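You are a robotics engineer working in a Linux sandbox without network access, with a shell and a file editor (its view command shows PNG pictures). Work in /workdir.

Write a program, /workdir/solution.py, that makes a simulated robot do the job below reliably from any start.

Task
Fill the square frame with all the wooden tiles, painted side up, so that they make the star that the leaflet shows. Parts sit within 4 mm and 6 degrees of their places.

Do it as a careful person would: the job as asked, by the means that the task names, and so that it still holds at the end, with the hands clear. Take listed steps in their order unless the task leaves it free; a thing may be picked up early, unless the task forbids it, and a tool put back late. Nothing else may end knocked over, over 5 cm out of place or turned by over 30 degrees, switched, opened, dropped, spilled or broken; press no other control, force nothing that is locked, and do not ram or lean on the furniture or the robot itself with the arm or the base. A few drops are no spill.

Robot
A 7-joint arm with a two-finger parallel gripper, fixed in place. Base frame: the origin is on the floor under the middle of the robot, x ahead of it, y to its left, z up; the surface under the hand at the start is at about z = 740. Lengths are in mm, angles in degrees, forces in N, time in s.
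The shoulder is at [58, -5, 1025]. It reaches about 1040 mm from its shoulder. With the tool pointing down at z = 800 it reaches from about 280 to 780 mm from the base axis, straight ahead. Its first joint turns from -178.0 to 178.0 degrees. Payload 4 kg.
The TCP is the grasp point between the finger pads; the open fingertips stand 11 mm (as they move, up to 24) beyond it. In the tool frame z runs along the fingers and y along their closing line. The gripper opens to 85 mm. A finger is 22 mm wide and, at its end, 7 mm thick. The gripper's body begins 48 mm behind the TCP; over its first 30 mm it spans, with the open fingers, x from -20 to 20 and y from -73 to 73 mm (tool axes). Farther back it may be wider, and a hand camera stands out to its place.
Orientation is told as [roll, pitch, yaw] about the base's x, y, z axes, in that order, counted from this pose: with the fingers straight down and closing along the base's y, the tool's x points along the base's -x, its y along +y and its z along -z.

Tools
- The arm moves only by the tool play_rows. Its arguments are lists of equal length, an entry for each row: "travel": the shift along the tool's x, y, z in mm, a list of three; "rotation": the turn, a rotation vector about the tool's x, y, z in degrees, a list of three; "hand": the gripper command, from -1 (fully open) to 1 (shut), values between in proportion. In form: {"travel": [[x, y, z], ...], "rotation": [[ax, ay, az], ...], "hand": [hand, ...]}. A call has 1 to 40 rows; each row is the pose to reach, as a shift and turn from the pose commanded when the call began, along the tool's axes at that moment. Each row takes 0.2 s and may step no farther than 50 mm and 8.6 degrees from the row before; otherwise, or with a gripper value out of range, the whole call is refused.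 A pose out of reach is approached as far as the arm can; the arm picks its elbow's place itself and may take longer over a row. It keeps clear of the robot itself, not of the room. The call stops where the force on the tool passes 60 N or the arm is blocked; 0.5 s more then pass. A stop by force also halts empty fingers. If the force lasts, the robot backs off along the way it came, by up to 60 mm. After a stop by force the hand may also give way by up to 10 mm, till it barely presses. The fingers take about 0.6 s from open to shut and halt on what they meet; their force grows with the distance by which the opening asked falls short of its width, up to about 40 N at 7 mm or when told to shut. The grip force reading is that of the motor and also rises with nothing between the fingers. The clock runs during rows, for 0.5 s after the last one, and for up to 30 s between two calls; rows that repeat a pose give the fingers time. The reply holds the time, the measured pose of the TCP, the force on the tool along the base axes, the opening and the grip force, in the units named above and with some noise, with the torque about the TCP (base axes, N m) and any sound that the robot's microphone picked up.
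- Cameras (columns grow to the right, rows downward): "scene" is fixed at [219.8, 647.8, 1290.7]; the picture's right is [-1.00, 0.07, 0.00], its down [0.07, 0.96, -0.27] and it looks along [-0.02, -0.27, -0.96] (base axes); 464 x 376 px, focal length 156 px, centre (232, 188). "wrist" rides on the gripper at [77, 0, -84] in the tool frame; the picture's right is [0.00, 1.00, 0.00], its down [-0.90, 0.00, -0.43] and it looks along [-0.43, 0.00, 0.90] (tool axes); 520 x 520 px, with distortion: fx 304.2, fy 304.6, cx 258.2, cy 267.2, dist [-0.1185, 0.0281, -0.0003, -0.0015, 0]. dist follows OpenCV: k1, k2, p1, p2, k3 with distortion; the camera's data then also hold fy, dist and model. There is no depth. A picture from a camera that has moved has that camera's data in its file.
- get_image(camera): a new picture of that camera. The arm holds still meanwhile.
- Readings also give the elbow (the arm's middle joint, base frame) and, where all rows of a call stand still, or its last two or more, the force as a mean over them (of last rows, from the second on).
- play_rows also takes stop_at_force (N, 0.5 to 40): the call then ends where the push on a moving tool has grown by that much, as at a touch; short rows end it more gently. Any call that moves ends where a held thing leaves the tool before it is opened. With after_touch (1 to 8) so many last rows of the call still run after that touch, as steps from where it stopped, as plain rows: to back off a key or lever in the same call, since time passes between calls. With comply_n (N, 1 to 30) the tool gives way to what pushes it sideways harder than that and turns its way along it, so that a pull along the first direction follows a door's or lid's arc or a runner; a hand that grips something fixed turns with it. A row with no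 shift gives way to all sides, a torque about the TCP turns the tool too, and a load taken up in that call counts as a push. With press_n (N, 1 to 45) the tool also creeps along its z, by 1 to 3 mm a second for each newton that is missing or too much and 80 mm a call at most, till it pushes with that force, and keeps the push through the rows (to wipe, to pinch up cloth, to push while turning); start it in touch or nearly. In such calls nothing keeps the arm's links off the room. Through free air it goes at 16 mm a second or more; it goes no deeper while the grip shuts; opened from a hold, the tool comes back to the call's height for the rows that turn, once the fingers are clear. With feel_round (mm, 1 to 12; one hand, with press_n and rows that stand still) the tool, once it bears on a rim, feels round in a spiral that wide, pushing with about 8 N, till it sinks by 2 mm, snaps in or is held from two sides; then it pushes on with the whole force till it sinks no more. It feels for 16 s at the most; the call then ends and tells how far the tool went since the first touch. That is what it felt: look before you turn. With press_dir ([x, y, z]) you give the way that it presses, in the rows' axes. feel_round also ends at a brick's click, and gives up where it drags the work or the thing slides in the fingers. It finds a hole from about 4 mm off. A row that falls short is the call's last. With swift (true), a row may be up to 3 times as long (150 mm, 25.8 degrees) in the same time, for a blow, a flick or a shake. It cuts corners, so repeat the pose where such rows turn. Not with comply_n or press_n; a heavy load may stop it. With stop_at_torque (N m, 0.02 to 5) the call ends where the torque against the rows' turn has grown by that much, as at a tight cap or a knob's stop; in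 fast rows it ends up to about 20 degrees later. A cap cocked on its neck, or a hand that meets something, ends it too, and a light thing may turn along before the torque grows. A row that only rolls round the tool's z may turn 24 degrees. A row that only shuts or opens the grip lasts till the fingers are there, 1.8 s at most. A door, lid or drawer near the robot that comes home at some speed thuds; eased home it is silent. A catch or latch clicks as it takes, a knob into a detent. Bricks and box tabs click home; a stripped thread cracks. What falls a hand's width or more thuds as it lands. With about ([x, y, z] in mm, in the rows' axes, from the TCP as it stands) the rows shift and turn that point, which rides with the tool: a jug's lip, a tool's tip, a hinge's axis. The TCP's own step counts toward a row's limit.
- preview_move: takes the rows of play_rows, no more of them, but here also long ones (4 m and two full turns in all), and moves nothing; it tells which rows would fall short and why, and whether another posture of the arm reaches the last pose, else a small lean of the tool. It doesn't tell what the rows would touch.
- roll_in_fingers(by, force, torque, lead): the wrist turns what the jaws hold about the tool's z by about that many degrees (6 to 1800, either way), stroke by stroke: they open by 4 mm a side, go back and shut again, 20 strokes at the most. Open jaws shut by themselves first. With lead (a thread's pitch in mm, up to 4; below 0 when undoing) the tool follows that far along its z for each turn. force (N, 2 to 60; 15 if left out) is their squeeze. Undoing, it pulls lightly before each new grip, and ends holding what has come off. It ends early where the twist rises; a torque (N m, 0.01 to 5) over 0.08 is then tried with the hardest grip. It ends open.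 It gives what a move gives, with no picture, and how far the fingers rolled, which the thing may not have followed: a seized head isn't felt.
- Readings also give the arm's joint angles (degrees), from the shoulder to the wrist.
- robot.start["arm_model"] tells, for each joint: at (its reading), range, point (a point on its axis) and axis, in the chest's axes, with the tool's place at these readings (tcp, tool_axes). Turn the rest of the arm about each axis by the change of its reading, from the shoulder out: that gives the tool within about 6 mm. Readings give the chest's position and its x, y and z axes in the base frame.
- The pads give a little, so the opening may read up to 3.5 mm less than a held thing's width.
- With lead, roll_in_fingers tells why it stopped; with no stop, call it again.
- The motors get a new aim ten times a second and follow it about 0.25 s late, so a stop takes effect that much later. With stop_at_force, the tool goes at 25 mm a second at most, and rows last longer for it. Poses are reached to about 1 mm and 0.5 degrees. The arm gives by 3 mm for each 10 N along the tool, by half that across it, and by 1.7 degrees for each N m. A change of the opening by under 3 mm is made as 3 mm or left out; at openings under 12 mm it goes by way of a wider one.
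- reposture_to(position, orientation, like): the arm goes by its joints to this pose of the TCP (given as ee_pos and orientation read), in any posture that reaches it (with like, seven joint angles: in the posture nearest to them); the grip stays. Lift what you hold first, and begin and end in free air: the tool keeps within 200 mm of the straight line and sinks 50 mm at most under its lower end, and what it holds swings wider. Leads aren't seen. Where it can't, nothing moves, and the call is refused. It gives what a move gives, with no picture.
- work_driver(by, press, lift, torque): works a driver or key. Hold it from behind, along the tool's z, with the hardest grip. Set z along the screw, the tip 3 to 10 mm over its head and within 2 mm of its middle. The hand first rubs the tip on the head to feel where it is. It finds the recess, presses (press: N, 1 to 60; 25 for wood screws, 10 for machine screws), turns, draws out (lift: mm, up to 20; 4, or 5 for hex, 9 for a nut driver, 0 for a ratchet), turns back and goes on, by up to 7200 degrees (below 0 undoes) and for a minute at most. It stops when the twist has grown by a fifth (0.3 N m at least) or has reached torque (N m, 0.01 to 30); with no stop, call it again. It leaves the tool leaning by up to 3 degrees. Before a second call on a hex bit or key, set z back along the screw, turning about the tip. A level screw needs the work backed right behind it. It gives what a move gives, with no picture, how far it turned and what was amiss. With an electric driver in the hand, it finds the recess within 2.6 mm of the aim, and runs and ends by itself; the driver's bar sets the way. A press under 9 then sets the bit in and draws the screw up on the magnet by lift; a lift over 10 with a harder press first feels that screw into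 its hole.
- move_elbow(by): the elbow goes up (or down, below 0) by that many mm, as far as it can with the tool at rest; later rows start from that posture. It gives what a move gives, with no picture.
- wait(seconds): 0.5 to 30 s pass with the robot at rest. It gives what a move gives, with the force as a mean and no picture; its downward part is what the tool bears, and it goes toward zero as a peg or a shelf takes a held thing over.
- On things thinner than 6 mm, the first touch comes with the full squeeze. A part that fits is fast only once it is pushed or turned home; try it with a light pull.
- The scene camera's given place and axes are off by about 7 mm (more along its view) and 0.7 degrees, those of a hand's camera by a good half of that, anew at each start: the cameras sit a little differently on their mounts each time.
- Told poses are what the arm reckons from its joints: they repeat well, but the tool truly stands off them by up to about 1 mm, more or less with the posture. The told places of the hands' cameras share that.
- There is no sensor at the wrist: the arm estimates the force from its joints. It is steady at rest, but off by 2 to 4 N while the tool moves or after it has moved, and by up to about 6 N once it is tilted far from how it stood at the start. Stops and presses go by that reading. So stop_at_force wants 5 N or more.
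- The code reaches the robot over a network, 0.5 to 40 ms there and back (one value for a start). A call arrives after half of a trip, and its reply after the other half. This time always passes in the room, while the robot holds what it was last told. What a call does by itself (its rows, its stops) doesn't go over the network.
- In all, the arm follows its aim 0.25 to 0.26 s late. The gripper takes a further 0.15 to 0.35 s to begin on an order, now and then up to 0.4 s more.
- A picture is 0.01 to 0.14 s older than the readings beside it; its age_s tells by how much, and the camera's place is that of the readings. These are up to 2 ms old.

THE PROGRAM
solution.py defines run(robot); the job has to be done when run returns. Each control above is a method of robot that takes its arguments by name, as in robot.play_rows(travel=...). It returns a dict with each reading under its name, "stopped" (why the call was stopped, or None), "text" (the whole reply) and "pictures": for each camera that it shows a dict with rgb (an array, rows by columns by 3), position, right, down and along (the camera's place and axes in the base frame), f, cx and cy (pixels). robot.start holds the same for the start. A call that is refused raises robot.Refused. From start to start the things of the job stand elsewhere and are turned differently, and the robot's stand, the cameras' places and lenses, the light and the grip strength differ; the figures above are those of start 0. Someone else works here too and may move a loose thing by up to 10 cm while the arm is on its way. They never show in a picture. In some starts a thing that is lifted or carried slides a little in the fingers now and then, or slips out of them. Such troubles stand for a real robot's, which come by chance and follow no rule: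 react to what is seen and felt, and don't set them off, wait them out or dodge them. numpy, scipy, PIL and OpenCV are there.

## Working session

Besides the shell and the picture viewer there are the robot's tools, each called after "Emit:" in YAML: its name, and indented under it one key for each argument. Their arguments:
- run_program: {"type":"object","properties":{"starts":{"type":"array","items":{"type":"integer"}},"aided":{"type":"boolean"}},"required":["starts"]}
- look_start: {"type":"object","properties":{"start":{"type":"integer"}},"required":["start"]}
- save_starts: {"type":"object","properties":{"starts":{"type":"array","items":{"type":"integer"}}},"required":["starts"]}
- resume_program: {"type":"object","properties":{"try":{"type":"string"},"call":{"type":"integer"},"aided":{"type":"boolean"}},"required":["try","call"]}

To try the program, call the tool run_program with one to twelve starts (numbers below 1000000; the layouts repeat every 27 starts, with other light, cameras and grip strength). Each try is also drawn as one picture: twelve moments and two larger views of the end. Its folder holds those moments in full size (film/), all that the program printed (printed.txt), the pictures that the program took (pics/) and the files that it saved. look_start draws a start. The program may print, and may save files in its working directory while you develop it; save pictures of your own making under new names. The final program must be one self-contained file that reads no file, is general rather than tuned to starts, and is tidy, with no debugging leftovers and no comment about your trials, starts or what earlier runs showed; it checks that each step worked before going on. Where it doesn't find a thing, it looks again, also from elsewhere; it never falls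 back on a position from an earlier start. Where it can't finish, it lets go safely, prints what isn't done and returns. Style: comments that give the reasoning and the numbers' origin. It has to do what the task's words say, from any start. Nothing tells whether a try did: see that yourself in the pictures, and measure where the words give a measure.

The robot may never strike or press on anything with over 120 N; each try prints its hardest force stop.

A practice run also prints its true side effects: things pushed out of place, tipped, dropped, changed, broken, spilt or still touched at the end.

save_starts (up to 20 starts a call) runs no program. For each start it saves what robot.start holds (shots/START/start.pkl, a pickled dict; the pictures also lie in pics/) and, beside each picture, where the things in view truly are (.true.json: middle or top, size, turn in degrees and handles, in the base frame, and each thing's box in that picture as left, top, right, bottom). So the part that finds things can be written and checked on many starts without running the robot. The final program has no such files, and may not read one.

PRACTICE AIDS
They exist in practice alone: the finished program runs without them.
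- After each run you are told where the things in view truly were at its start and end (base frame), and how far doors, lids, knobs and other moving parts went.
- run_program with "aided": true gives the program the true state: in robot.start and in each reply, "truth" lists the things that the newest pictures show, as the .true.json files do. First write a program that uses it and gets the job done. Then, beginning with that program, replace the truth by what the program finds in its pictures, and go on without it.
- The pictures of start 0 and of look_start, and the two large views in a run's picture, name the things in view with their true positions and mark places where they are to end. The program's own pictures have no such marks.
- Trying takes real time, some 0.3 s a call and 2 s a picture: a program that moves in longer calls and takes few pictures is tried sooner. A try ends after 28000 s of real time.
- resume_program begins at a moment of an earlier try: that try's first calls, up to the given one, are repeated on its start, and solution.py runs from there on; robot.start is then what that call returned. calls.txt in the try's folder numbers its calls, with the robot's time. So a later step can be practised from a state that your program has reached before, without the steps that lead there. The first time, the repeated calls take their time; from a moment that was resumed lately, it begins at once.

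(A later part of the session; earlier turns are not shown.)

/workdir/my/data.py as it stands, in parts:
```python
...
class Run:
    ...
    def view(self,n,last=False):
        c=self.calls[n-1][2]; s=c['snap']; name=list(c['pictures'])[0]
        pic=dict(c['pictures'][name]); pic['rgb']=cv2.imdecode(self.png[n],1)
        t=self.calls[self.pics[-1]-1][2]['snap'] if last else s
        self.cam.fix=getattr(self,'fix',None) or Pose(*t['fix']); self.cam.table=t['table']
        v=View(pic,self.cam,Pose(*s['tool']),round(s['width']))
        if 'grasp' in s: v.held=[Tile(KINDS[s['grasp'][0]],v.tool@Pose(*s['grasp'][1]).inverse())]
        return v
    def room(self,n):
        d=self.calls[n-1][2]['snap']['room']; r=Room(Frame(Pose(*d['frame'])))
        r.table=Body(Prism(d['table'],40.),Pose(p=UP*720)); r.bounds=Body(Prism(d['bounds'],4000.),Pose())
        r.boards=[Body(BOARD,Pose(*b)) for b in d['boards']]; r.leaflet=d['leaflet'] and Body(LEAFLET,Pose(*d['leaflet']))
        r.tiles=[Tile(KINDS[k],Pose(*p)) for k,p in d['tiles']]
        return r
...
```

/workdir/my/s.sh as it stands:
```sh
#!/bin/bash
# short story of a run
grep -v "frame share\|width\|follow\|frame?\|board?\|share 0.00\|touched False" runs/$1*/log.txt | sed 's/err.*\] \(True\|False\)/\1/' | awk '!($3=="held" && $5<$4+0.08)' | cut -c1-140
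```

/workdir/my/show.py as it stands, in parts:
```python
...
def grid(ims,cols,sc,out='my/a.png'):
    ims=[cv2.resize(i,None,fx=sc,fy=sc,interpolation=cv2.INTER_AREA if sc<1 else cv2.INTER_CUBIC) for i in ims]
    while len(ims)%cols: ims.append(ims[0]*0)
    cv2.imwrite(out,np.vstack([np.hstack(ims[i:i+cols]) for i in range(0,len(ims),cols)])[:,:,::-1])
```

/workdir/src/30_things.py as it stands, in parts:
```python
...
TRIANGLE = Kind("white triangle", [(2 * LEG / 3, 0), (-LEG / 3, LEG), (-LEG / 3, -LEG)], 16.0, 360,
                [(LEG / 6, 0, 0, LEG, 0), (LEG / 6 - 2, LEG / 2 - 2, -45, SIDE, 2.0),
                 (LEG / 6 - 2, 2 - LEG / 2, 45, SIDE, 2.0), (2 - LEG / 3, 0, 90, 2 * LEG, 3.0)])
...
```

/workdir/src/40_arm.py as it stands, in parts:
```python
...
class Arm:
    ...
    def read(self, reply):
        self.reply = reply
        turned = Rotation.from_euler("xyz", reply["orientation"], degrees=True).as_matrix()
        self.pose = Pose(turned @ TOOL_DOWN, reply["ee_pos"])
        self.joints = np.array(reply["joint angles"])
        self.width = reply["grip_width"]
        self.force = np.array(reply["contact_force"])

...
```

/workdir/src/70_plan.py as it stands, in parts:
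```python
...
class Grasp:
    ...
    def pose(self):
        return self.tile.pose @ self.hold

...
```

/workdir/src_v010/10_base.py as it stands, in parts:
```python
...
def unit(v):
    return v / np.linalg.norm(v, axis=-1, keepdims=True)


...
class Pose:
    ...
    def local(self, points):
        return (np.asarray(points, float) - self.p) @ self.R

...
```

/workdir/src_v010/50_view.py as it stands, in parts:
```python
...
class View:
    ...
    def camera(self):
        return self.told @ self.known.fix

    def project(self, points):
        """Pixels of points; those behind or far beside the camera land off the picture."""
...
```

```bash
cd /workdir && my/s.sh 011_start58 | head -150
```

```text
[11 19] camera [ 2.29 -1.01 -4.2 ] frame [423.6 464.8 747.5] 44.5
[31 49] leaflet? 1.62 [569. 570. 740.] 57.2
[31 49] tile? red diamond [511. 298. 762.] 5 share 0.68 area 1618 [512.5 305.9 769.5] 0
[31 49] tile? red diamond [514. 187. 762.] 5 share 0.68 area 1606 [519.  190.1 769.5] 0
[31 49] tile? red diamond [246. 562. 762.] 5 share 0.64 area 1420 [247.3 567.5 769.5] 0
[31 49] tile? red diamond [118. 699. 762.] 5 share 0.89 area 1616 [116.9 697.3 769.5] 0
[31 49] tile? yellow diamond [455. 251. 762.] 4 share 0.73 area 1520 [456.9 258.9 766.5] 0
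[31 49] tile? yellow diamond [128. 577. 762.] 5 share 0.80 area 1621 [129.8 580.8 766.5] 0
[31 49] tile? yellow diamond [155. 798. 762.] 5 share 0.87 area 1702 [155.6 793.  766.5] 0
[31 49] tile? yellow diamond [684. 103. 762.] 4 share 0.87 area 1349 [686.  103.3 758.7] 91
[31 49] tile? green square [ 23. 647. 762.] 5 share 0.87 area 1861 [ 24.7 647.9 764. ] 0
[31 49] tile? green square [625. 334. 762.] 5 share 0.83 area 1822 [623.1 333.6 764. ] 0
[31 49] tile? green square [577. 118. 762.] 4 share 0.72 area 1601 [578.2 120.  764. ] 0
[31 49] tile? green square [300. 620. 762.] 5 share 0.63 area 1604 [299.3 619.2 764. ] 0
[31 49] tile? white triangle [224. 470. 762.] 5 share 0.79 area 1075 [225.  471.7 764.4] 29
[31 49] tile? white triangle [573. 238. 762.] 5 share 0.81 area 1015 [573.9 236.4 764. ] 0
[31 49] tile? white triangle [228. 686. 762.] 5 share 0.85 area 1028 [227.7 687.5 764. ] 0
[31 49] tile? white triangle [770. 213. 762.] 5 share 0.73 area 814 [770.3 216.2 753.7] 93
[33 74] take green square [299.3 619.2 764. ] tilt 0 cost 0.0 [-0.  0. -1.] 63.0
[42 90] lay green square least 1.6 lift 0.4 True high 0.5 [-0.1  2.6 -0.6]
[48 97] take green square [623.1 333.6 764. ] tilt 0 cost 0.0 [-0. -0. -1.] 63.0
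[57 114] lay green square least 1.6 lift 0.4 True high 0.6 [-0.2  0.6 -0.7]
[63 122] take green square [578.2 120.  764. ] tilt 0 cost 0.0 [ 0.  0. -1.] 63.0
[72 139] lay green square least 1.6 lift 0.4 True high 0.6 [-1.9  1.4  0.8]
[78 148] take green square [ 24.7 647.9 764. ] tilt 0 cost 0.0 [-0. -0. -1.] 63.0
[87 166] lay green square least 1.6 lift 0.4 True high 0.8 [0.3 3.1 0.6]
[93 174] take white triangle [573.9 236.4 764. ] tilt 0 cost 0.0 [ 0. -0. -1.] 49.526911934581186
[102 192] lay white triangle least 1.6 lift 0.4 True high 0.6 [-1.4  0.9 -0.7]
[108 201] take white triangle [227.7 687.5 764. ] tilt 0 cost 0.0 [-0.  0. -1.] 49.526911934581186
[117 219] lay white triangle least 1.6 lift 0.4 True high 1.2 [-1.9  1.6 -1. ]
[129 238] take white triangle [224.9 470.8 763.1] tilt 30 cost 0.4 [-0.35  0.36 -0.86] 49.526911934581186
[138 256] lay white triangle least 1.6 lift 0.4 True high 0.9 [-0.1  1.5  1.6]
[148 274] fetch: cost 2.8, of it release 1.1, fall 37 16.0 [ 0.3  -0.23 -0.93] [ 0.  -0.8  0.6]
[150 277] take white triangle [770.2 217.8 752. ] tilt 93 cost 1.7 [ 0.3  -0.23 -0.93] 33.0
[156 285] set down [625. 229. 791.] fall 37 cost 1.1 [ 0.  -0.8  0.6]
[194 352] leaflet? 1.59 [568. 570. 740.] 57.2
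[215 400] tile? green square [343. 465. 762.] 4 share 0.65 area 1333 [342.4 465.  757.9] 0
[215 400] tile? white triangle [376. 510. 762.] 4 share 0.66 area 692 [374.8 511.3 759.5] 8
[221 416] TROUBLE: a white triangle is missing
[254 473] leaflet? 1.6 [568. 570. 740.] 57.3
[260 491] tile? white triangle [631. 219. 762.] 2 share 0.85 area 244 [629.2 217.4 764. ] 180
[275 522] tile? green square [343. 465. 762.] 4 share 0.66 area 1341 [341.9 465.3 757.5] 2
[275 522] tile? white triangle [376. 510. 762.] 4 share 0.69 area 708 [376.  513.  755.9] 1
[289 550] take green square [422.7 384.1 755.2] tilt 0 cost 0.0 [-0. -0. -1.] 63.0
[298 567] lay green square least 1.6 lift 0.4 True high 1.0 [ 0.1  1.4 -1.5]
[302 572] TROUBLE: a white triangle is missing
[334 624] leaflet? 1.6 [569. 569. 740.] 57.1
[355 673] tile? green square [342. 465. 762.] 4 share 0.66 area 1334 [342.  464.9 757.8] 0
[364 696] take green square [423.6 386.1 757.2] tilt 2 cost 0.0 [ 0.01  0.04 -1.  ] 63.0
[368 704] TROUBLE: the fingers did not close on the green square as they should
[376 717] tile? green square [436. 401. 762.] 3 share 0.89 area 1723 [435.1 398.6 755.2] 0
[402 760] leaflet? 1.6 [569. 570. 740.] 57.1
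[423 810] tile? yellow diamond [458. 254. 762.] 3 share 0.54 area 1525 [457.3 259.3 766.5] 0
[423 810] tile? green square [342. 465. 762.] 4 share 0.65 area 1325 [342.2 464.8 758.2] 1
[423 810] tile? white triangle [375. 510. 762.] 4 share 0.63 area 632 [372.8 512.4 762.9] 7
[425 818] take green square [436.7 398.6 755.4] tilt 0 cost 0.0 [-0. -0. -1.] 63.0
[434 835] lay green square least 1.6 lift 0.4 True high 0.4 [-1.4  2.3  0.5]
[444 852] TROUBLE: a white triangle is missing
[477 908] leaflet? 1.57 [569. 570. 740.] 57.1
[498 956] tile? yellow diamond [458. 254. 762.] 3 share 0.66 area 1502 [456.4 259.3 766. ] 2
[498 956] tile? green square [342. 465. 762.] 4 share 0.66 area 1335 [342.1 464.6 758.4] 1
[504 971] TROUBLE: a white triangle is missing
[537 1028] leaflet? 1.57 [569. 570. 740.] 57.1
[537 1028] tile? white triangle [465. 511. 762.] 4 share 0.66 area 376 [474.9 511.4 756.4] 7
[558 1079] tile? yellow diamond [458. 253. 762.] 3 share 0.68 area 1522 [456.4 259.3 766.3] 2
[558 1079] tile? green square [342. 465. 762.] 4 share 0.62 area 1256 [342.8 465.9 753.3] 6
[558 1079] tile? white triangle [374. 510. 762.] 4 share 0.59 area 626 [375.7 513.  755.6] 0
[564 1094] tile? green square [345. 463. 762.] 3 share 0.90 area 1595 [342.2 465.2 755.7] 0
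[566 1098] take green square [423.6 385.2 758.8] tilt 5 cost 0.1 [-0.04  0.08 -1.  ] 63.0
[570 1106] TROUBLE: the fingers did not close on the green square as they should
[578 1121] tile? green square [435. 399. 762.] 3 share 0.94 area 1707 [434.  396.1 755.3] 0
[605 1168] leaflet? 1.59 [569. 569. 740.] 57.1
[619 1200] tile? yellow diamond [458. 254. 762.] 3 share 0.67 area 1346 [457.1 259.3 766. ] 2
[619 1200] tile? green square [342. 464. 762.] 4 share 0.64 area 1332 [342.1 464.8 758.3] 1
[633 1231] take green square [435.  398.4 759.2] tilt 6 cost 0.1 [-0.09  0.07 -0.99] 63.0
[637 1239] TROUBLE: the fingers did not close on the green square as they should
[645 1253] tile? green square [426. 392. 762.] 3 share 0.95 area 1739 [428.6 391.5 755.4] 0
[671 1296] leaflet? 1.53 [569. 570. 740.] 57.2
[685 1327] tile? red diamond [509. 303. 762.] 4 share 0.67 area 1572 [513.7 307.  769.5] 0
[685 1327] tile? yellow diamond [457. 254. 762.] 3 share 0.55 area 1541 [457.1 259.3 766.5] 0
[685 1327] tile? green square [342. 465. 762.] 4 share 0.63 area 1335 [342.2 465.  757.9] 0
[685 1327] tile? white triangle [375. 510. 762.] 4 share 0.59 area 648 [375.9 513.2 755.6] 0
[687 1336] take green square [430.1 391.3 755.6] tilt 0 cost 0.0 [-0. -0. -1.] 63.0
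[696 1353] lay green square least 1.6 lift 0.4 True high 0.6 [0.3 2.4 0. ]
[702 1360] take green square [505.3 461.6 755.7] tilt 0 cost 0.0 [ 0. -0. -1.] 63.0
[709 1370] held 0.38 0.79 [ 2.4   0.21 -0.    0.    0.   -0.32] [-4.25  0.18 -0.31  0.01  1.05 -0.25]
[711 1377] lay green square least 1.6 lift 0.4 True high 1.1 [-1.6  1.9 -0.5]
[721 1393] TROUBLE: a white triangle is missing
[754 1451] leaflet? 1.6 [569. 571. 740.] 57.2
[775 1501] tile? yellow diamond [458. 254. 762.] 3 share 0.68 area 1512 [457.3 259.5 766.3] 1
[775 1501] tile? green square [343. 465. 762.] 4 share 0.60 area 1326 [342.4 465.1 758.2] 0
[781 1516] TROUBLE: a white triangle is missing
[814 1574] leaflet? 1.51 [568. 571. 740.] 57.3
[828 1606] tile? green square [342. 465. 762.] 4 share 0.67 area 1328 [342.  465.1 757.7] 2
[828 1606] tile? white triangle [375. 513. 762.] 4 share 0.67 area 696 [375.4 511.6 759.6] 10
[840 1632] TROUBLE: a white triangle is missing
[872 1685] leaflet? 1.53 [573. 566. 740.] 57.3
[893 1734] tile? red diamond [243. 565. 762.] 4 share 0.67 area 1663 [245.9 568.1 769.5] 0
[893 1734] tile? green square [343. 465. 762.] 4 share 0.63 area 1289 [343.7 465.8 753.6] 7
[899 1749] tile? green square [346. 463. 762.] 3 share 0.94 area 1582 [342.5 465.4 755.7] 0
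[902 1758] take green square [424.3 383.2 755.7] tilt 0 cost 0.0 [ 0.  0. -1.] 63.0
[911 1775] lay green square least 1.6 lift 0.4 True high 0.6 [-0.8  1.8 -0.5]
[915 1780] TROUBLE: a white triangle is missing
[947 1832] leaflet? 1.56 [569. 570. 740.] 57.2
[968 1882] tile? green square [343. 465. 762.] 4 share 0.66 area 1327 [342.  464.8 757.8] 1
[968 1882] tile? white triangle [375. 510. 762.] 4 share 0.60 area 627 [373.9 511.7 755.2] 11
[974 1897] tile? white triangle [373. 512. 762.] 3 share 0.89 area 733 [374.3 513.9 755.4] 0
[976 1903] take green square [424.5 387.  758.5] tilt 6 cost 0.1 [-0.06  0.08 -0.99] 63.0
[980 1912] TROUBLE: the fingers did not close on the green square as they should
[988 1927] tile? green square [415. 402. 762.] 3 share 0.87 area 1717 [417.6 402.5 755.5] 0
[1014 1970] leaflet? 1.57 [568. 571. 740.] 57.3
[1028 2001] tile? green square [343. 469. 762.] 4 share 0.57 area 1341 [343.9 468.3 755.8] 12
[1028 2001] tile? white triangle [375. 512. 762.] 4 share 0.59 area 647 [376.6 515.4 755.5] 0
[1034 2016] tile? green square [346. 467. 762.] 3 share 0.88 area 1612 [343.9 469.1 755.6] 0
[1036 2021] take green square [417.9 400.6 755.6] tilt 0 cost 0.5 [-0. -0. -1.] 63.0
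[1043 2031] held 0.33 0.93 [ 2.46 -0.   -0.    0.   -0.    0.02] [-3.74  0.19 -1.94  0.02 -1.25  0.07]
[1045 2038] lay green square least 1.6 lift 0.4 True high 1.8 [-1.2  2.2  1.3]
[1055 2054] tile? white triangle [315. 376. 762.] 2 share 0.97 area 1141 [307.3 365.7 748. ] 0
[1058 2061] take white triangle [307.3 365.7 748. ] tilt 0 cost 0.0 [ 0. -0. -1.] 49.526911934581186
[1067 2079] lay white triangle least 1.7 lift 0.4 True high 0.2 [ 0.2  0.4 -1. ]
[1071 2083] TROUBLE: a white triangle is missing
[1103 2138] leaflet? 1.6 [568. 571. 740.] 57.3
[1124 2187] tile? yellow diamond [458. 254. 762.] 3 share 0.70 area 1535 [456.5 259.5 765.6] 2
[1124 2187] tile? green square [343. 468. 762.] 4 share 0.64 area 1402 [343.  468.2 757.8] 2
[1124 2187] tile? white triangle [376. 511. 762.] 4 share 0.59 area 657 [376.6 515.1 755.4] 0
[1136 2215] TROUBLE: a white triangle is missing
[1168 2269] leaflet? 1.58 [573. 567. 740.] 57.3
[1168 2269] tile? white triangle [464. 512. 762.] 4 share 0.69 area 368 [474.2 511.9 756.7] 6
[1189 2320] tile? green square [343. 468. 762.] 4 share 0.55 area 1383 [342.  468.8 755.3] 0
[1189 2320] tile? white triangle [376. 515. 762.] 4 share 0.63 area 685 [376.2 513.5 757.4] 8
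[1191 2329] take green square [505.7 463.9 755.3] tilt 0 cost 1.8 [-0.  0. -1.] 52.0
[1198 2339] TROUBLE: the slot for the green square is too narrow
[1200 2342] set down [614. 212. 787.] fall 0 cost 0.0 [-0. -0.  1.]
[1203 2348]   touched True [ 1.   0.5 16.3]
[1239 2408] leaflet? 1.59 [572. 569. 740.] 57.5
[1260 2457] tile? green square [343. 468. 762.] 4 share 0.57 area 1366 [344.3 470.8 755.5] 0
[1260 2457] tile? white triangle [376. 517. 762.] 4 share 0.65 area 717 [375.1 513.4 759.1] 7
[1294 2521] leaflet? 1.6 [568. 571. 740.] 57.2
[1308 2553] tile? green square [343. 468. 762.] 4 share 0.67 area 1401 [343.  468.3 757.7] 3
[1317 2576] take green square [615.3 213.1 780.7] tilt 5 cost 0.1 [-0.07 -0.06 -1.  ] 63.0
[1321 2584] TROUBLE: the fingers did not close on the green square as they should
[1329 2598] tile? green square [578. 190. 762.] 3 share 0.88 area 1767 [582.1 183.4 775.7] 23
[1355 2641] leaflet? 1.59 [567. 571. 740.] 57.3
[1376 2690] tile? red diamond [509. 304. 762.] 4 share 0.61 area 1551 [513.1 307.1 769.5] 0
[1376 2690] tile? yellow diamond [457. 254. 762.] 3 share 0.70 area 1526 [456.2 259.3 765.8] 2
[1376 2690] tile? green square [343. 467. 762.] 4 share 0.66 area 1404 [342.9 468.3 757.8] 3
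[1390 2724] take green square [582.3 183.4 776.1] tilt 23 cost 0.3 [-0.01  0.4  -0.92] 63.0
[1399 2741] lay green square least 1.4 lift 0.4 True high 0.8 [-1.5  0.5  0.8]
[1403 2746] TROUBLE: a white triangle is missing
[1435 2801] leaflet? 1.58 [568. 572. 740.] 57.3
```

```bash
cd /workdir && awk -F'[][ ]' '$2>=139 && $2<=200' runs/011_start58/log.txt | cut -c1-170; cat my/o.py my/z.py; python3 - <<'EOF'
exec(open('/workdir/my/data.py').read())
r=Run('011_start58'); print([n for n in r.pics if 138<n<185])
EOF
```

```text
[142 260] frame share 0.71 0.58 [ 0.42 -0.26 -0.14 -0.   -0.   -0.05]
[142 260]   follow white 0.92 0.92 [ 0.2   0.07  0.   -0.   -0.   -0.09]
[142 260]   follow green 0.51 1.00 [-1.32  1.03  0.   -0.   -0.    0.31]
[142 260]   follow green 0.80 0.78 [ 1.53 -1.18  0.   -0.   -0.    0.31]
[148 274] fetch: cost 2.8, of it release 1.1, fall 37 16.0 [ 0.3  -0.23 -0.93] [ 0.  -0.8  0.6]
[150 277] take white triangle [770.2 217.8 752. ] tilt 93 cost 1.7 [ 0.3  -0.23 -0.93] 33.0
[150 277]   follow white 0.81 1.00 [-0.44  0.    0.02 -0.12  0.12 -0.83]
[153 283] width 16.0 16.0 28.8
[156 285] held 0.83 0.85 [-0.93  0.07 -0.02 -0.    0.    0.17] [-0.22  0.03 -1.   -0.01  0.17  0.25]
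[156 285] set down [625. 229. 791.] fall 37 cost 1.1 [ 0.  -0.8  0.6]
[159 293]   touched False [-0.6 -0.2  0.4]
[194 352] board? 1.33 0.76 [181.8 631.8 748. ] 134.7
[194 352] board? 1.3 0.75 [574.2 236.2 748. ] 130.5
[194 352] board? 1.05 0.19 [ 563.4 -144.4  748. ] 138.7
[194 352] leaflet? 1.59 [568. 570. 740.] 57.2
[194 352] tile? white triangle [512.  85. 762.] 4 share 0.00 area -1241 [481.9  55.7 739.5] 33
# overlay: o.py RUN n n n  -> my/a.png (state before the picture was used)
exec(open('/workdir/my/data.py').read())
r=Run(sys.argv[1]); ims=[]
args=[a for a in sys.argv[2:] if a[0]!='-']
sc=1.3 if len(args)<=4 else 0.9
for n in map(int,args):
    v=r.view(n); room=r.room(n)
    im=cv2.resize(v.rgb,None,fx=sc,fy=sc,interpolation=cv2.INTER_CUBIC)
    if '-raw' not in sys.argv:
        draw(v,room.tiles,sc,im); draw(v,v.held,sc,im,(255,255,0))
        for a,b,_ in room.frame.segments(v):
            Q=np.linspace(a,b,30); Q=Q[v.camera.local(Q)[:,2]>20]
            cv2.polylines(im,[np.int32(((v.project(Q)+.5)*sc-.5)*16)],False,(0,0,255),1,cv2.LINE_AA,4)
    cv2.putText(im,str(n),(5,20),0,.6,(255,0,0),2); ims.append(im)
grid(ims,2 if len(args)<=4 else 3,1,'/workdir/my/a.png')
# zoom: z.py RUN n x y half ... (pixel coordinates), raw and overlay side by side
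exec(open('/workdir/my/data.py').read())
r=Run(sys.argv[1]); ims=[]; A=list(map(int,sys.argv[2:]))
for n,x,y,h in zip(*[iter(A)]*4):
    v=r.view(n); room=r.room(n); sc=330//h if 330%h==0 else 330/h
    im=cv2.resize(v.rgb,None,fx=sc,fy=sc,interpolation=cv2.INTER_CUBIC); im=np.uint8(255*(im/255.)**.7); raw=im.copy()
    draw(v,room.tiles,sc,im); draw(v,v.held,sc,im,(255,255,0))
    for a,b,_ in room.frame.segments(v):
        Q=np.linspace(a,b,30); Q=Q[v.camera.local(Q)[:,2]>20]
        cv2.polylines(im,[np.int32(((v.project(Q)+.5)*sc-.5)*16)],False,(0,0,255),1,cv2.LINE_AA,4)
    for i in (raw,im): ims.append(cv2.getRectSubPix(i,(660,660),(x*sc,y*sc)))
grid(ims,2,1,'/workdir/my/a.png')
[142, 144, 146, 148, 150, 156, 164, 166, 168, 170, 172, 174, 176, 178, 180, 182, 184]
```

```bash
cd /workdir && python3 my/o.py 011_start58 146 150 156 164 166 168
```

```text
(no output)
```

View /workdir/my/a.png

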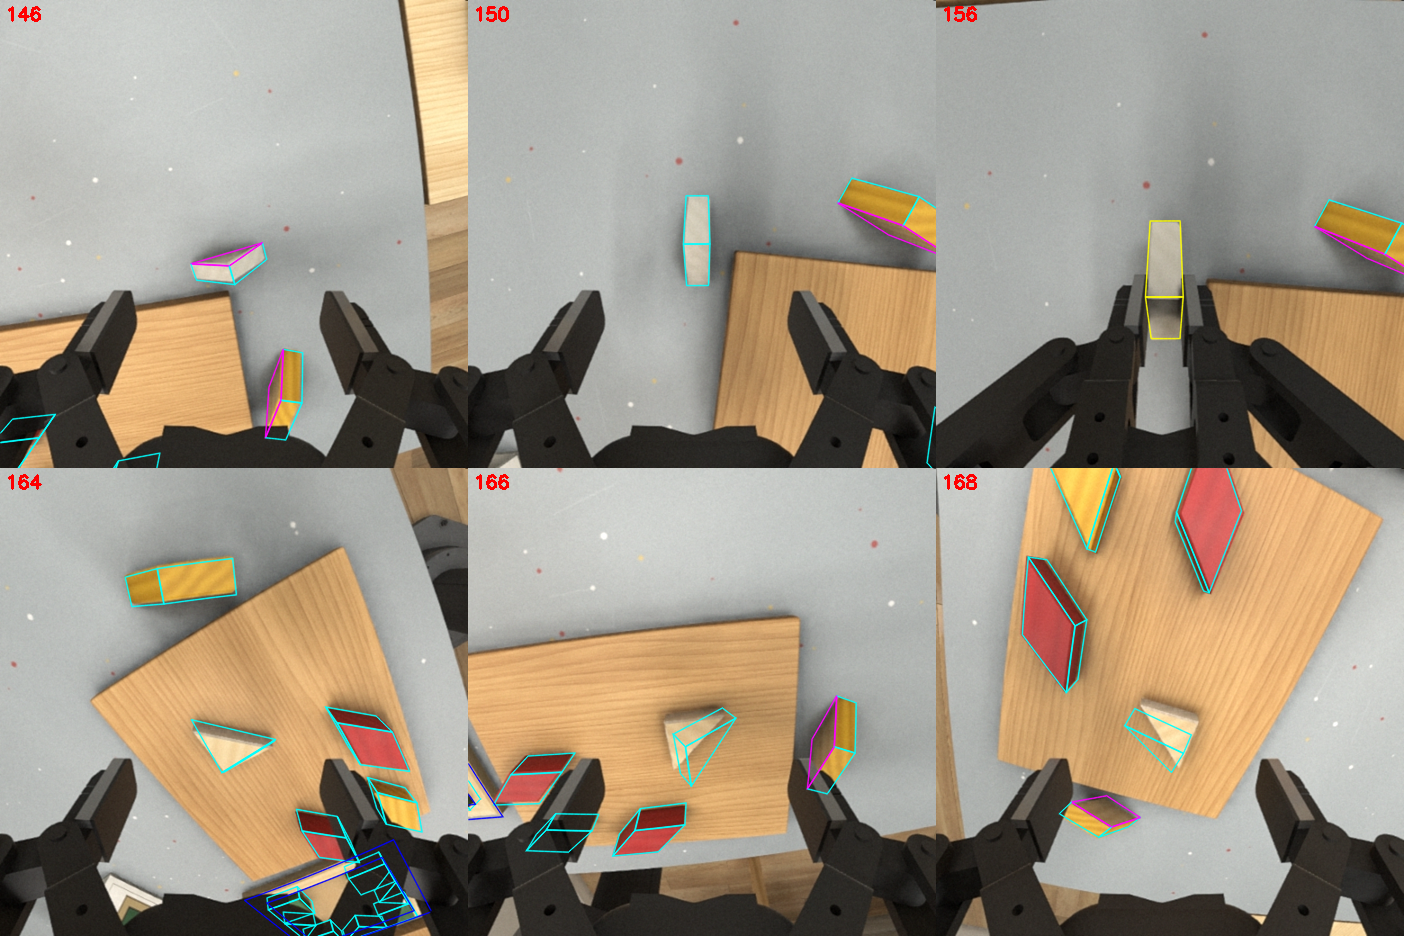

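```bash
cd /workdir && python3 my/o.py 011_start58 144 146 148 164 -raw && python3 - <<'EOF'
exec(open('/workdir/my/data.py').read())
r=Run('011_start58'); ims=[]
t=[t for t in r.room(150).tiles if t.kind is TRIANGLE and t.tilt>60][0]
for n in (144,146,148,164,166,168):
    v=r.view(n); p=v.project(t.pose.p if n<150 else np.array([635,217,764.]))
    im=cv2.resize(v.rgb,None,fx=4,fy=4,interpolation=cv2.INTER_CUBIC)
    if n<150: print(n,'painted face toward camera',unit(t.pose.local(v.camera.p))[2])
    ims.append(cv2.getRectSubPix(im,(440,440),tuple(p*4)))
grid(ims,3,1,'/workdir/my/a.png')
for k in range(157,163):
    c=r.calls[k-1]; print(k,c[0],{a:c[2].get(a) for a in ('t','ee_pos','orientation','grip_width','contact_force','stopped')}, c[2]['text'][-100:] if 'sound' in c[2]['text'] else '')
EOF
```

```text
144 painted face toward camera 0.11603259274973154
146 painted face toward camera -0.3300406552578091
148 painted face toward camera 0.38677191704670694
157 play_rows {'t': 289.2, 'ee_pos': [624.4, 228.9, 821.3], 'orientation': [52.9, -0.1, -160.1], 'grip_width': 16.0, 'contact_force': [-0.8, 1.6, 2.1], 'stopped': None} 
158 play_rows {'t': 290.9, 'ee_pos': [625.0, 228.4, 801.1], 'orientation': [52.9, -0.1, -160.1], 'grip_width': 16.0, 'contact_force': [-1.3, -0.8, 0.2], 'stopped': None} 
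159 play_rows {'t': 292.7, 'ee_pos': [624.0, 228.8, 791.7], 'orientation': [53.0, -0.1, -160.0], 'grip_width': 16.0, 'contact_force': [-0.3, 0.0, 0.9], 'stopped': None} 
160 play_rows {'t': 293.8, 'ee_pos': [625.2, 228.7, 792.0], 'orientation': [53.0, 0.0, -160.0], 'grip_width': 23.2, 'contact_force': [1.5, 0.6, 1.5], 'stopped': None} 
161 play_rows {'t': 295.7, 'ee_pos': [610.4, 267.1, 807.2], 'orientation': [52.9, 0.0, -160.0], 'grip_width': 22.8, 'contact_force': [-0.1, -0.3, 0.3], 'stopped': None} 
162 play_rows {'t': 297.3, 'ee_pos': [610.6, 266.3, 806.9], 'orientation': [52.9, -0.1, -160.0], 'grip_width': 85.2, 'contact_force': [-0.6, 0.6, 0.6], 'stopped': None} 
```

View /workdir/my/a.png

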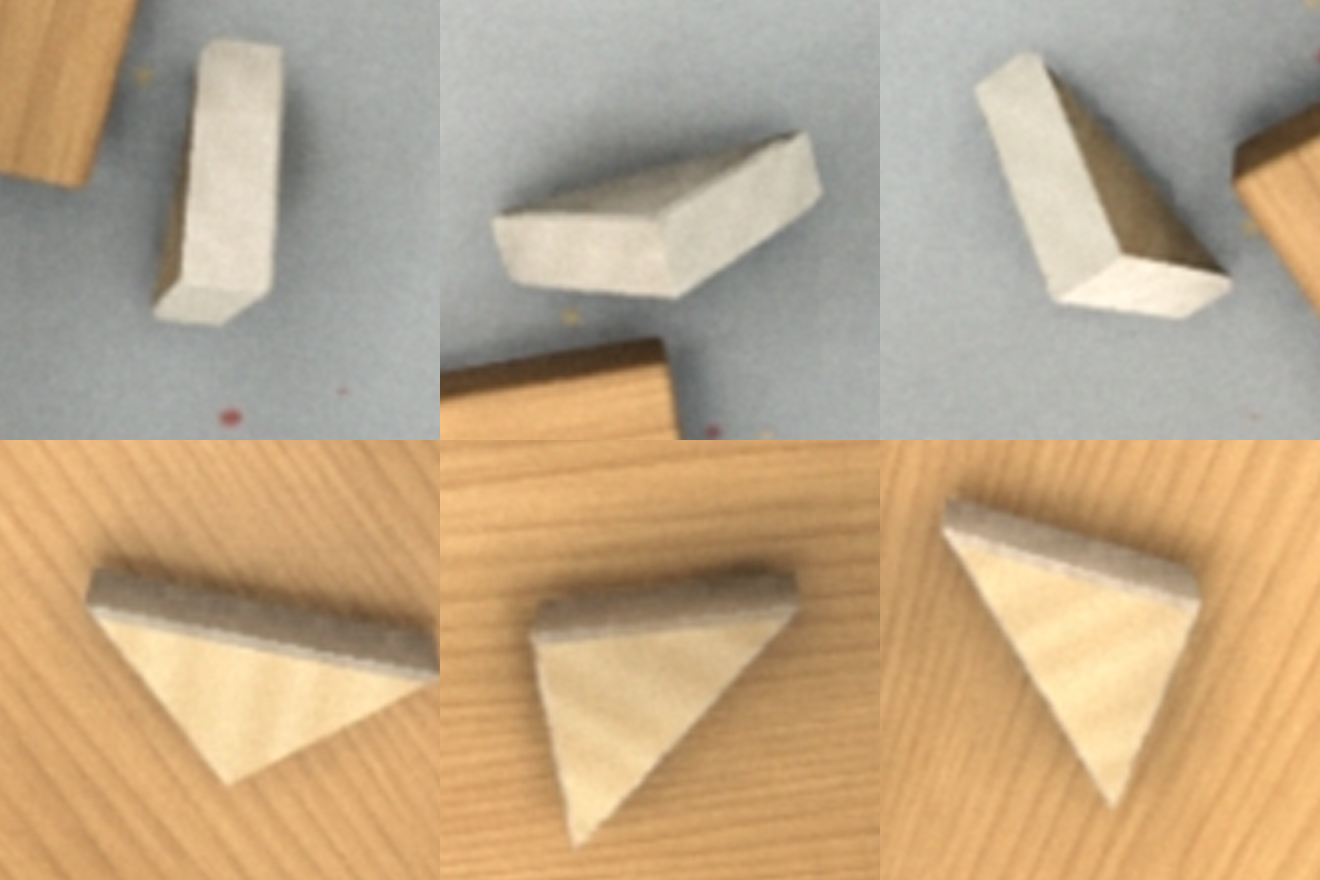

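```bash
cd /workdir && my/s.sh 011_start64 | awk -F'[][ ]' '$2>=31 && $2<=236' | grep -v "lay \|take green" | head -60; echo; my/s.sh 011_start76 | awk -F'[][ ]' '$2>=31 && $2<=250' | grep -v "lay \|take green"| head -70
```

```text
[33 62] leaflet? 1.55 [668. 476. 740.] 46.9
[33 62] tile? red diamond [607. 336. 762.] 5 share 0.79 area 1662 [606.5 342.6 769.5] 0
[33 62] tile? red diamond [612. 190. 762.] 5 share 0.81 area 1652 [615.  192.6 769.5] 0
[33 62] tile? red diamond [186. 709. 762.] 5 share 0.79 area 1607 [185.  706.2 769.5] 0
[33 62] tile? red diamond [333. 583. 762.] 5 share 0.77 area 1552 [332.3 580.6 769.5] 0
[33 62] tile? yellow diamond [244. 763. 762.] 5 share 0.94 area 1749 [243.7 757.  766.5] 0
[33 62] tile? yellow diamond [729. 160. 762.] 4 share 0.84 area 1624 [729.5 162.9 766.5] 0
[33 62] tile? yellow diamond [152. 572. 762.] 4 share 0.88 area 1109 [152.2 573.3 757.2] 93
[33 62] tile? yellow diamond [475. 272. 762.] 3 share 0.89 area 1254 [475.6 273.2 758.1] 91
[33 62] tile? green square [ 97. 632. 762.] 3 share 0.95 area 1751 [ 99.  632.6 761.8] 28
[33 62] tile? green square [650. 110. 762.] 4 share 0.93 area 1802 [651.4 110.4 764. ] 0
[33 62] tile? green square [708. 341. 762.] 5 share 0.89 area 1784 [708.  338.9 764. ] 0
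[33 62] tile? green square [401. 608. 762.] 5 share 0.87 area 1751 [400.  608.5 764. ] 0
[33 62] tile? white triangle [323. 719. 762.] 5 share 0.96 area 1016 [320.  713.9 764. ] 0
[33 62] tile? white triangle [344. 477. 762.] 5 share 0.77 area 947 [331.7 472.7 750.8] 92
[33 62] tile? white triangle [790. 208. 762.] 5 share 0.86 area 1077 [787.5 206.5 764. ] 0
[33 62] tile? white triangle [675. 236. 762.] 5 share 0.84 area 1089 [673.6 235.7 764. ] 0
[93 184] held 0.78 0.93 [-0.19  0.17 -0.   -0.   -0.    0.25] [ 0.56  0.44 -1.57  0.01 -1.23  0.36]
[101 197] take white triangle [673.6 235.7 764. ] tilt 0 cost 0.0 [ 0. -0. -1.] 49.526911934581186
[120 231] fetch: cost 0.0, of it release 0.0, fall 0 32.526911934581186 [ 0.28  0.13 -0.95] [-0.31  0.    0.95]
[122 235] take white triangle [320.  713.9 764. ] tilt 0 cost 0.0 [ 0.28  0.13 -0.95] 49.526911934581186
[128 244] set down [564. 276. 785.] fall 0 cost 0.0 [-0.31 -0.    0.95]
[142 273] take white triangle [572.9 274.8 764. ] tilt 0 cost 0.0 [ 0.  0. -1.] 49.526911934581186
[155 294] fetch: cost 0.2, of it release 0.1, fall 0 32.526911934581186 [ 0.29 -0.41 -0.87] [-0.5  -0.    0.87]
[157 299] take white triangle [787.5 206.5 764. ] tilt 0 cost 0.2 [ 0.29 -0.41 -0.87] 49.526911934581186
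[163 307] set down [564. 281. 783.] fall 0 cost 0.1 [-0.5  -0.    0.87]
[178 336] take white triangle [573.7 275.3 764. ] tilt 0 cost 0.0 [ 0. -0. -1.] 49.526911934581186
[191 361] fetch: cost 3.1, of it release 1.4, fall 43 16.0 [ 0.02  0.1  -0.99] [ 0.42 -0.73  0.53]
[193 363] take white triangle [332.3 472.2 751.8] tilt 91 cost 1.7 [ 0.02  0.1  -0.99] 33.0
[199 372] set down [646. 265. 798.] fall 43 cost 1.3 [ 0.42 -0.73  0.53]
[212 399] tile? white triangle [686. 244. 762.] 3 share 0.94 area 595 [693.3 242.4 764. ] 180
[218 409] fetch: cost 4.5, of it release 2.9, fall 61 32.526911934581186 [ 0.25  0.7  -0.67] [-0.92  0.25  0.29]
[220 414] take white triangle [693.4 242.7 764. ] tilt 180 cost 1.7 [ 0.25  0.7  -0.67] 49.526911934581186
[226 423] set down [261. 524. 798.] fall 61 cost 2.9 [-0.92  0.25  0.29]
[233 438] skipped a view: no clear way to [299. 528. 865.]
[233 438] skipped a view: no clear way to [273. 580. 865.]
[233 438] skipped a view: no clear way to [236. 534. 865.]
[233 438] skipped a view: no clear way to [269. 546. 915.]
[233 438] skipped a view: no clear way to [269. 546. 915.]
[233 438] TROUBLE: no white triangle can be taken
[234 442] skipped a view: no clear way to [299. 528. 865.]
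[234 442] skipped a view: no clear way to [273. 580. 865.]
[234 442] skipped a view: no clear way to [236. 534. 865.]
[234 442] skipped a view: no clear way to [269. 546. 915.]
[234 442] skipped a view: no clear way to [269. 546. 915.]
[234 442] TROUBLE: no white triangle can be taken
[235 447] skipped a view: no clear way to [299. 528. 865.]
[235 447] skipped a view: no clear way to [273. 580. 865.]
[235 447] skipped a view: no clear way to [236. 534. 865.]
[235 447] skipped a view: no clear way to [269. 546. 915.]
[235 447] skipped a view: no clear way to [269. 546. 915.]
[235 447] TROUBLE: no white triangle can be taken
[236 450] skipped a view: no clear way to [299. 528. 865.]
[236 450] skipped a view: no clear way to [273. 580. 865.]
[236 450] skipped a view: no clear way to [236. 534. 865.]
[236 450] skipped a view: no clear way to [269. 546. 915.]
[236 450] skipped a view: no clear way to [269. 546. 915.]
[236 450] TROUBLE: no white triangle can be taken

[31 49] leaflet? 1.62 [536. 580. 740.] 45.3
[31 49] tile? red diamond [474. 196. 762.] 5 share 0.86 area 1832 [481.2 197.  769.5] 0
[31 49] tile? red diamond [247. 552. 762.] 5 share 0.86 area 1743 [247.2 556.6 769.5] 0
[31 49] tile? red diamond [121. 692. 762.] 5 share 0.88 area 1732 [124.1 693.8 769.5] 0
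[31 49] tile? red diamond [528. 306. 762.] 5 share 0.75 area 1573 [528.3 303.9 769.5] 0
[31 49] tile? yellow diamond [131. 574. 762.] 5 share 0.88 area 1720 [131.3 576.4 766.5] 0
[31 49] tile? yellow diamond [160. 812. 762.] 5 share 0.92 area 1693 [161.3 814.9 759.6] 60
[31 49] tile? yellow diamond [659. 176. 762.] 4 share 0.85 area 1680 [657.3 173.9 766.5] 0
[31 49] tile? yellow diamond [414. 283. 762.] 2 share 0.97 area 1560 [414.6 283.6 761.3] 17
[31 49] tile? green square [333. 614. 762.] 5 share 0.74 area 1772 [330.7 610.9 764. ] 0
[31 49] tile? green square [ 19. 659. 762.] 2 share 0.94 area 1926 [ 22.8 659.1 764. ] 0
[31 49] tile? green square [606. 120. 762.] 4 share 0.90 area 1728 [606.4 122.1 764. ] 0
[31 49] tile? green square [579. 357. 762.] 5 share 0.89 area 1583 [578.2 355.6 764. ] 0
[31 49] tile? white triangle [752. 183. 762.] 4 share 0.88 area 1090 [753.7 183.6 758.3] 25
[31 49] tile? white triangle [595. 239. 762.] 5 share 0.87 area 984 [591.8 238.9 764.5] 2
[31 49] tile? white triangle [234. 693. 762.] 5 share 0.98 area 1018 [236.9 691.2 764. ] 0
[31 49] tile? white triangle [169. 493. 762.] 2 share 0.95 area 936 [173.7 495.8 764. ] 0
[56 108] held 0.49 0.74 [-0.19  0.28 -0.01 -0.   -0.    0.15] [ 0.71 -0.12 -2.06  0.01 -0.05 -0.04]
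[94 174] take white triangle [173.7 495.8 764. ] tilt 0 cost 0.0 [-0. -0. -1.] 49.526911934581186
[109 199] take white triangle [236.9 691.2 764. ] tilt 0 cost 0.6 [ 0.04  0.1  -0.99] 49.526911934581186
[130 235] take white triangle [592.1 238.7 764. ] tilt 0 cost 0.0 [ 0. -0. -1.] 49.526911934581186
[149 269] fetch: cost 0.1, of it release 0.0, fall 0 32.526911934581186 [ 0.01  0.33 -0.95] [-0.31 -0.    0.95]
[151 274] take white triangle [753.8 182.4 758.1] tilt 25 cost 0.0 [ 0.01  0.33 -0.95] 49.526911934581186
[157 282] set down [281. 400. 769.] fall 0 cost 0.0 [-0.31 -0.    0.95]
[172 313] take white triangle [287.2 395.5 748. ] tilt 0 cost 0.0 [-0.  0. -1.] 49.526911934581186
[187 338] take yellow diamond [131.3 576.4 766.5] tilt 0 cost 0.0 [-0.  0. -1.] 49.526911934581186
[202 364] take yellow diamond [657.6 174.1 766.5] tilt 0 cost 0.0 [ 0. -0. -1.] 49.526911934581186
[223 404] take yellow diamond [413.7 284.8 761.5] tilt 17 cost 0.2 [ 0.2  -0.22 -0.95] 49.526911934581186
[242 439] TROUBLE: no yellow diamond can be taken
[248 449] TROUBLE: no yellow diamond can be taken
```

```bash
cd /workdir && my/s.sh 011_start69 | awk -F'[][ ]' '$2>=31' | grep -v "lay " | cut -c1-120 | awk 'NR<=75'; echo ......;  my/s.sh 011_start69 | grep -c "take"
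```

```text
[31 50] leaflet? 1.53 [533. 535. 740.] 51.8
[31 50] tile? red diamond [411. 339. 762.] 5 share 0.79 area 1656 [418.  339.6 769.5] 0
[31 50] tile? red diamond [ 63. 702. 762.] 5 share 0.93 area 1718 [ 61.2 698.9 769.5] 0
[31 50] tile? red diamond [413. 131. 762.] 5 share 0.83 area 1721 [413.1 134.  757.6] 92
[31 50] tile? red diamond [193. 572. 762.] 5 share 0.64 area 1535 [191.2 569.2 769.5] 0
[31 50] tile? yellow diamond [ 74. 579. 762.] 5 share 0.90 area 1681 [ 75.5 582.4 766.5] 0
[31 50] tile? yellow diamond [405. 246. 762.] 4 share 0.91 area 1556 [406.4 251.5 766.5] 0
[31 50] tile? yellow diamond [587. 171. 762.] 4 share 0.91 area 1634 [587.9 173.4 766.5] 0
[31 50] tile? yellow diamond [133. 819. 762.] 4 share 0.87 area 1313 [132.3 819.2 756.4] 91
[31 50] tile? green square [-12. 625. 762.] 5 share 0.99 area 1865 [-10.9 625.7 764. ] 0
[31 50] tile? green square [535. 121. 762.] 4 share 0.98 area 1699 [536.9 121.9 764. ] 0
[31 50] tile? green square [526. 366. 762.] 4 share 0.97 area 1708 [523.6 364.  764. ] 0
[31 50] tile? green square [236. 655. 762.] 4 share 0.99 area 1612 [236.1 652.3 764. ] 0
[31 50] tile? white triangle [141. 435. 762.] 3 share 0.88 area 819 [140.8 429.4 751.7] 91
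[31 50] tile? white triangle [641. 226. 762.] 4 share 0.79 area 1066 [639.1 225.3 764. ] 0
[31 50] tile? white triangle [503. 274. 762.] 5 share 0.96 area 1067 [502.  272.5 764. ] 0
[31 50] tile? white triangle [126. 635. 762.] 5 share 0.97 area 1035 [126.7 634.1 764. ] 0
[31 50] tile? white triangle [393. 178. 762.] 5 share 0.30 area 12 [406.3 147.  759.4] 43
[33 73] take green square [523.6 364.  764. ] tilt 0 cost 0.0 [ 0.  0. -1.] 63.0
[48 98] take green square [236.1 652.3 764. ] tilt 0 cost 0.0 [-0.  0. -1.] 63.0
[63 123] take green square [536.9 121.9 764. ] tilt 0 cost 0.0 [ 0.  0. -1.] 63.0
[69 133] TROUBLE: the arm did not get there: stopped in row 5: the held thing left the tool; the commanded pose is now t
[76 147] tile? green square [531. 145. 762.] 2 share 0.96 area 1903 [531.3 144.8 764. ] 0
[76 147] tile? white triangle [395. 177. 762.] 2 share 0.20 area 61 [403.3 157.4 756.2] 89
[79 156] take green square [531.3 144.8 764. ] tilt 0 cost 0.0 [ 0. -0. -1.] 63.0
[94 181] take green square [-10.9 625.7 764. ] tilt 0 cost 0.0 [-0. -0. -1.] 63.0
[109 208] take white triangle [501.4 273.1 764. ] tilt 0 cost 0.0 [ 0.  0. -1.] 49.526911934581186
[124 234] take white triangle [126.7 634.1 764. ] tilt 0 cost 0.0 [-0.  0. -1.] 49.526911934581186
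[139 261] take white triangle [638.9 225.8 764. ] tilt 0 cost 0.0 [ 0.  0. -1.] 49.526911934581186
[158 297] fetch: cost 2.2, of it release 1.1, fall 37 16.0 [ 0.37 -0.05 -0.93] [0.  0.8 0.6]
[160 301] take white triangle [139.9 429.9 751.9] tilt 92 cost 1.1 [ 0.37 -0.05 -0.93] 33.0
[166 309] set down [514. 299. 791.] fall 37 cost 1.1 [0.  0.8 0.6]
[179 337] tile? white triangle [516. 315. 762.] 3 share 0.98 area 1062 [514.9 313.5 764. ] 0
[182 344] take white triangle [514.9 313.5 764. ] tilt 0 cost 0.0 [-0. -0. -1.] 49.526911934581186
[197 372] take yellow diamond [406.2 251.2 766.5] tilt 0 cost 0.0 [-0. -0. -1.] 49.526911934581186
[197 372] TROUBLE: something new lies by the yellow diamond
[203 382] tile? white triangle [384. 177. 762.] 2 share 0.25 area 85 [404.9 153.8 762.6] 92
[206 390] take yellow diamond [ 75.5 582.4 766.5] tilt 0 cost 0.0 [ 0.  0. -1.] 49.526911934581186
[221 416] take yellow diamond [587.6 173.8 766.5] tilt 0 cost 0.0 [-0.  0. -1.] 49.526911934581186
[243 461] take yellow diamond [405.6 252.1 766.5] tilt 0 cost 0.0 [ 0.  0. -1.] 49.526911934581186
[256 484] fetch: cost 3.3, of it release 1.1, fall 37 21.0 [-0.44  0.43 -0.79] [ 0.  -0.8  0.6]
[258 490] take yellow diamond [132.7 818.9 757.1] tilt 91 cost 2.1 [-0.44  0.43 -0.79] 38.0
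[264 498] set down [511. 275. 791.] fall 37 cost 1.1 [ 0.  -0.8  0.6]
[276 524] tile? yellow diamond [523. 283. 762.] 3 share 0.97 area 1845 [526.3 284.5 766.5] 0
[276 524] tile? white triangle [399. 180. 762.] 2 share 0.30 area 35 [408.9 159.1 776.3] 70
[278 527] take yellow diamond [526.3 284.5 766.5] tilt 0 cost 0.0 [-0. -0. -1.] 49.526911934581186
[293 554] take red diamond [417.  338.5 769.5] tilt 0 cost 0.0 [ 0. -0. -1.] 49.526911934581186
[308 579] take red diamond [190.7 569.7 769.5] tilt 0 cost 0.0 [ 0.  0. -1.] 49.526911934581186
[323 607] take red diamond [ 61.2 698.9 769.5] tilt 0 cost 0.0 [ 0.  0. -1.] 49.526911934581186
[342 646] fetch: cost 2.1, of it release 1.1, fall 35 27.0 [ 0.16 -0.18 -0.97] [ 0.22 -0.82  0.53]
[345 654] take red diamond [412.  134.7 757.4] tilt 92 cost 1.0 [ 0.16 -0.18 -0.97] 44.0
[351 663] set down [183. 557. 801.] fall 35 cost 1.1 [ 0.22 -0.82  0.53]
[363 690] tile? red diamond [208. 586. 762.] 3 share 0.88 area 1998 [209.2 592.5 773.2] 92
[369 700] fetch: cost 2.0, of it release 1.1, fall 35 27.0 [ 0.18 -0.03 -0.98] [0.22 0.82 0.53]
[371 703] take red diamond [209.3 592.4 773.4] tilt 93 cost 0.9 [ 0.18 -0.03 -0.98] 44.0
[377 712] set down [211. 588. 800.] fall 34 cost 1.1 [0.22 0.82 0.53]
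[389 735] tile? red diamond [201. 618. 762.] 3 share 0.83 area 2131 [203.3 624.6 773.4] 92
[389 735] fetch: cost 2.0, of it release 1.1, fall 35 27.0 [ 0.17  0.03 -0.98] [-0.22 -0.82  0.53]
[391 739] take red diamond [203.3 624.6 773.4] tilt 92 cost 0.9 [ 0.17  0.03 -0.98] 44.0
[397 748] set down [ 37. 624. 801.] fall 35 cost 1.1 [-0.22 -0.82  0.53]
[409 774] tile? red diamond [ 45. 655. 762.] 3 share 0.83 area 2174 [ 50.2 653.5 773.2] 91
[409 774] fetch: cost 2.0, of it release 1.1, fall 35 27.0 [ 0.16 -0.07 -0.98] [-0.22 -0.82  0.53]
[411 778] take red diamond [ 50.2 653.5 773.2] tilt 91 cost 0.9 [ 0.16 -0.07 -0.98] 44.0
[417 788] set down [ 37. 624. 801.] fall 35 cost 1.1 [-0.22 -0.82  0.53]
[429 813] tile? red diamond [ 44. 660. 762.] 3 share 0.79 area 2186 [ 49.6 657.3 773.4] 90
[429 813] fetch: cost 2.0, of it release 1.1, fall 35 27.0 [ 0.17 -0.05 -0.98] [-0.22 -0.82  0.53]
[431 817] take red diamond [ 49.6 657.3 773.4] tilt 90 cost 0.9 [ 0.17 -0.05 -0.98] 44.0
[437 826] set down [ 37. 623. 801.] fall 35 cost 1.1 [-0.22 -0.82  0.53]
[449 850] tile? red diamond [ 47. 656. 762.] 3 share 0.84 area 2166 [ 52.2 654.3 773.2] 91
[449 850] fetch: cost 2.0, of it release 1.1, fall 35 27.0 [ 0.16 -0.07 -0.98] [-0.22 -0.82  0.53]
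[451 855] take red diamond [ 52.2 654.3 773.2] tilt 91 cost 0.9 [ 0.16 -0.07 -0.98] 44.0
[457 864] set down [204. 588. 801.] fall 35 cost 1.1 [-0.22 -0.82  0.53]
[470 890] tile? red diamond [202. 615. 762.] 3 share 0.84 area 2204 [205.5 621.8 773.4] 92
[470 890] fetch: cost 2.0, of it release 1.1, fall 35 27.0 [ 0.18 -0.03 -0.98] [0.22 0.82 0.53]
[473 898] take red diamond [205.5 621.8 773.4] tilt 92 cost 0.9 [ 0.18 -0.03 -0.98] 44.0
......
52
```

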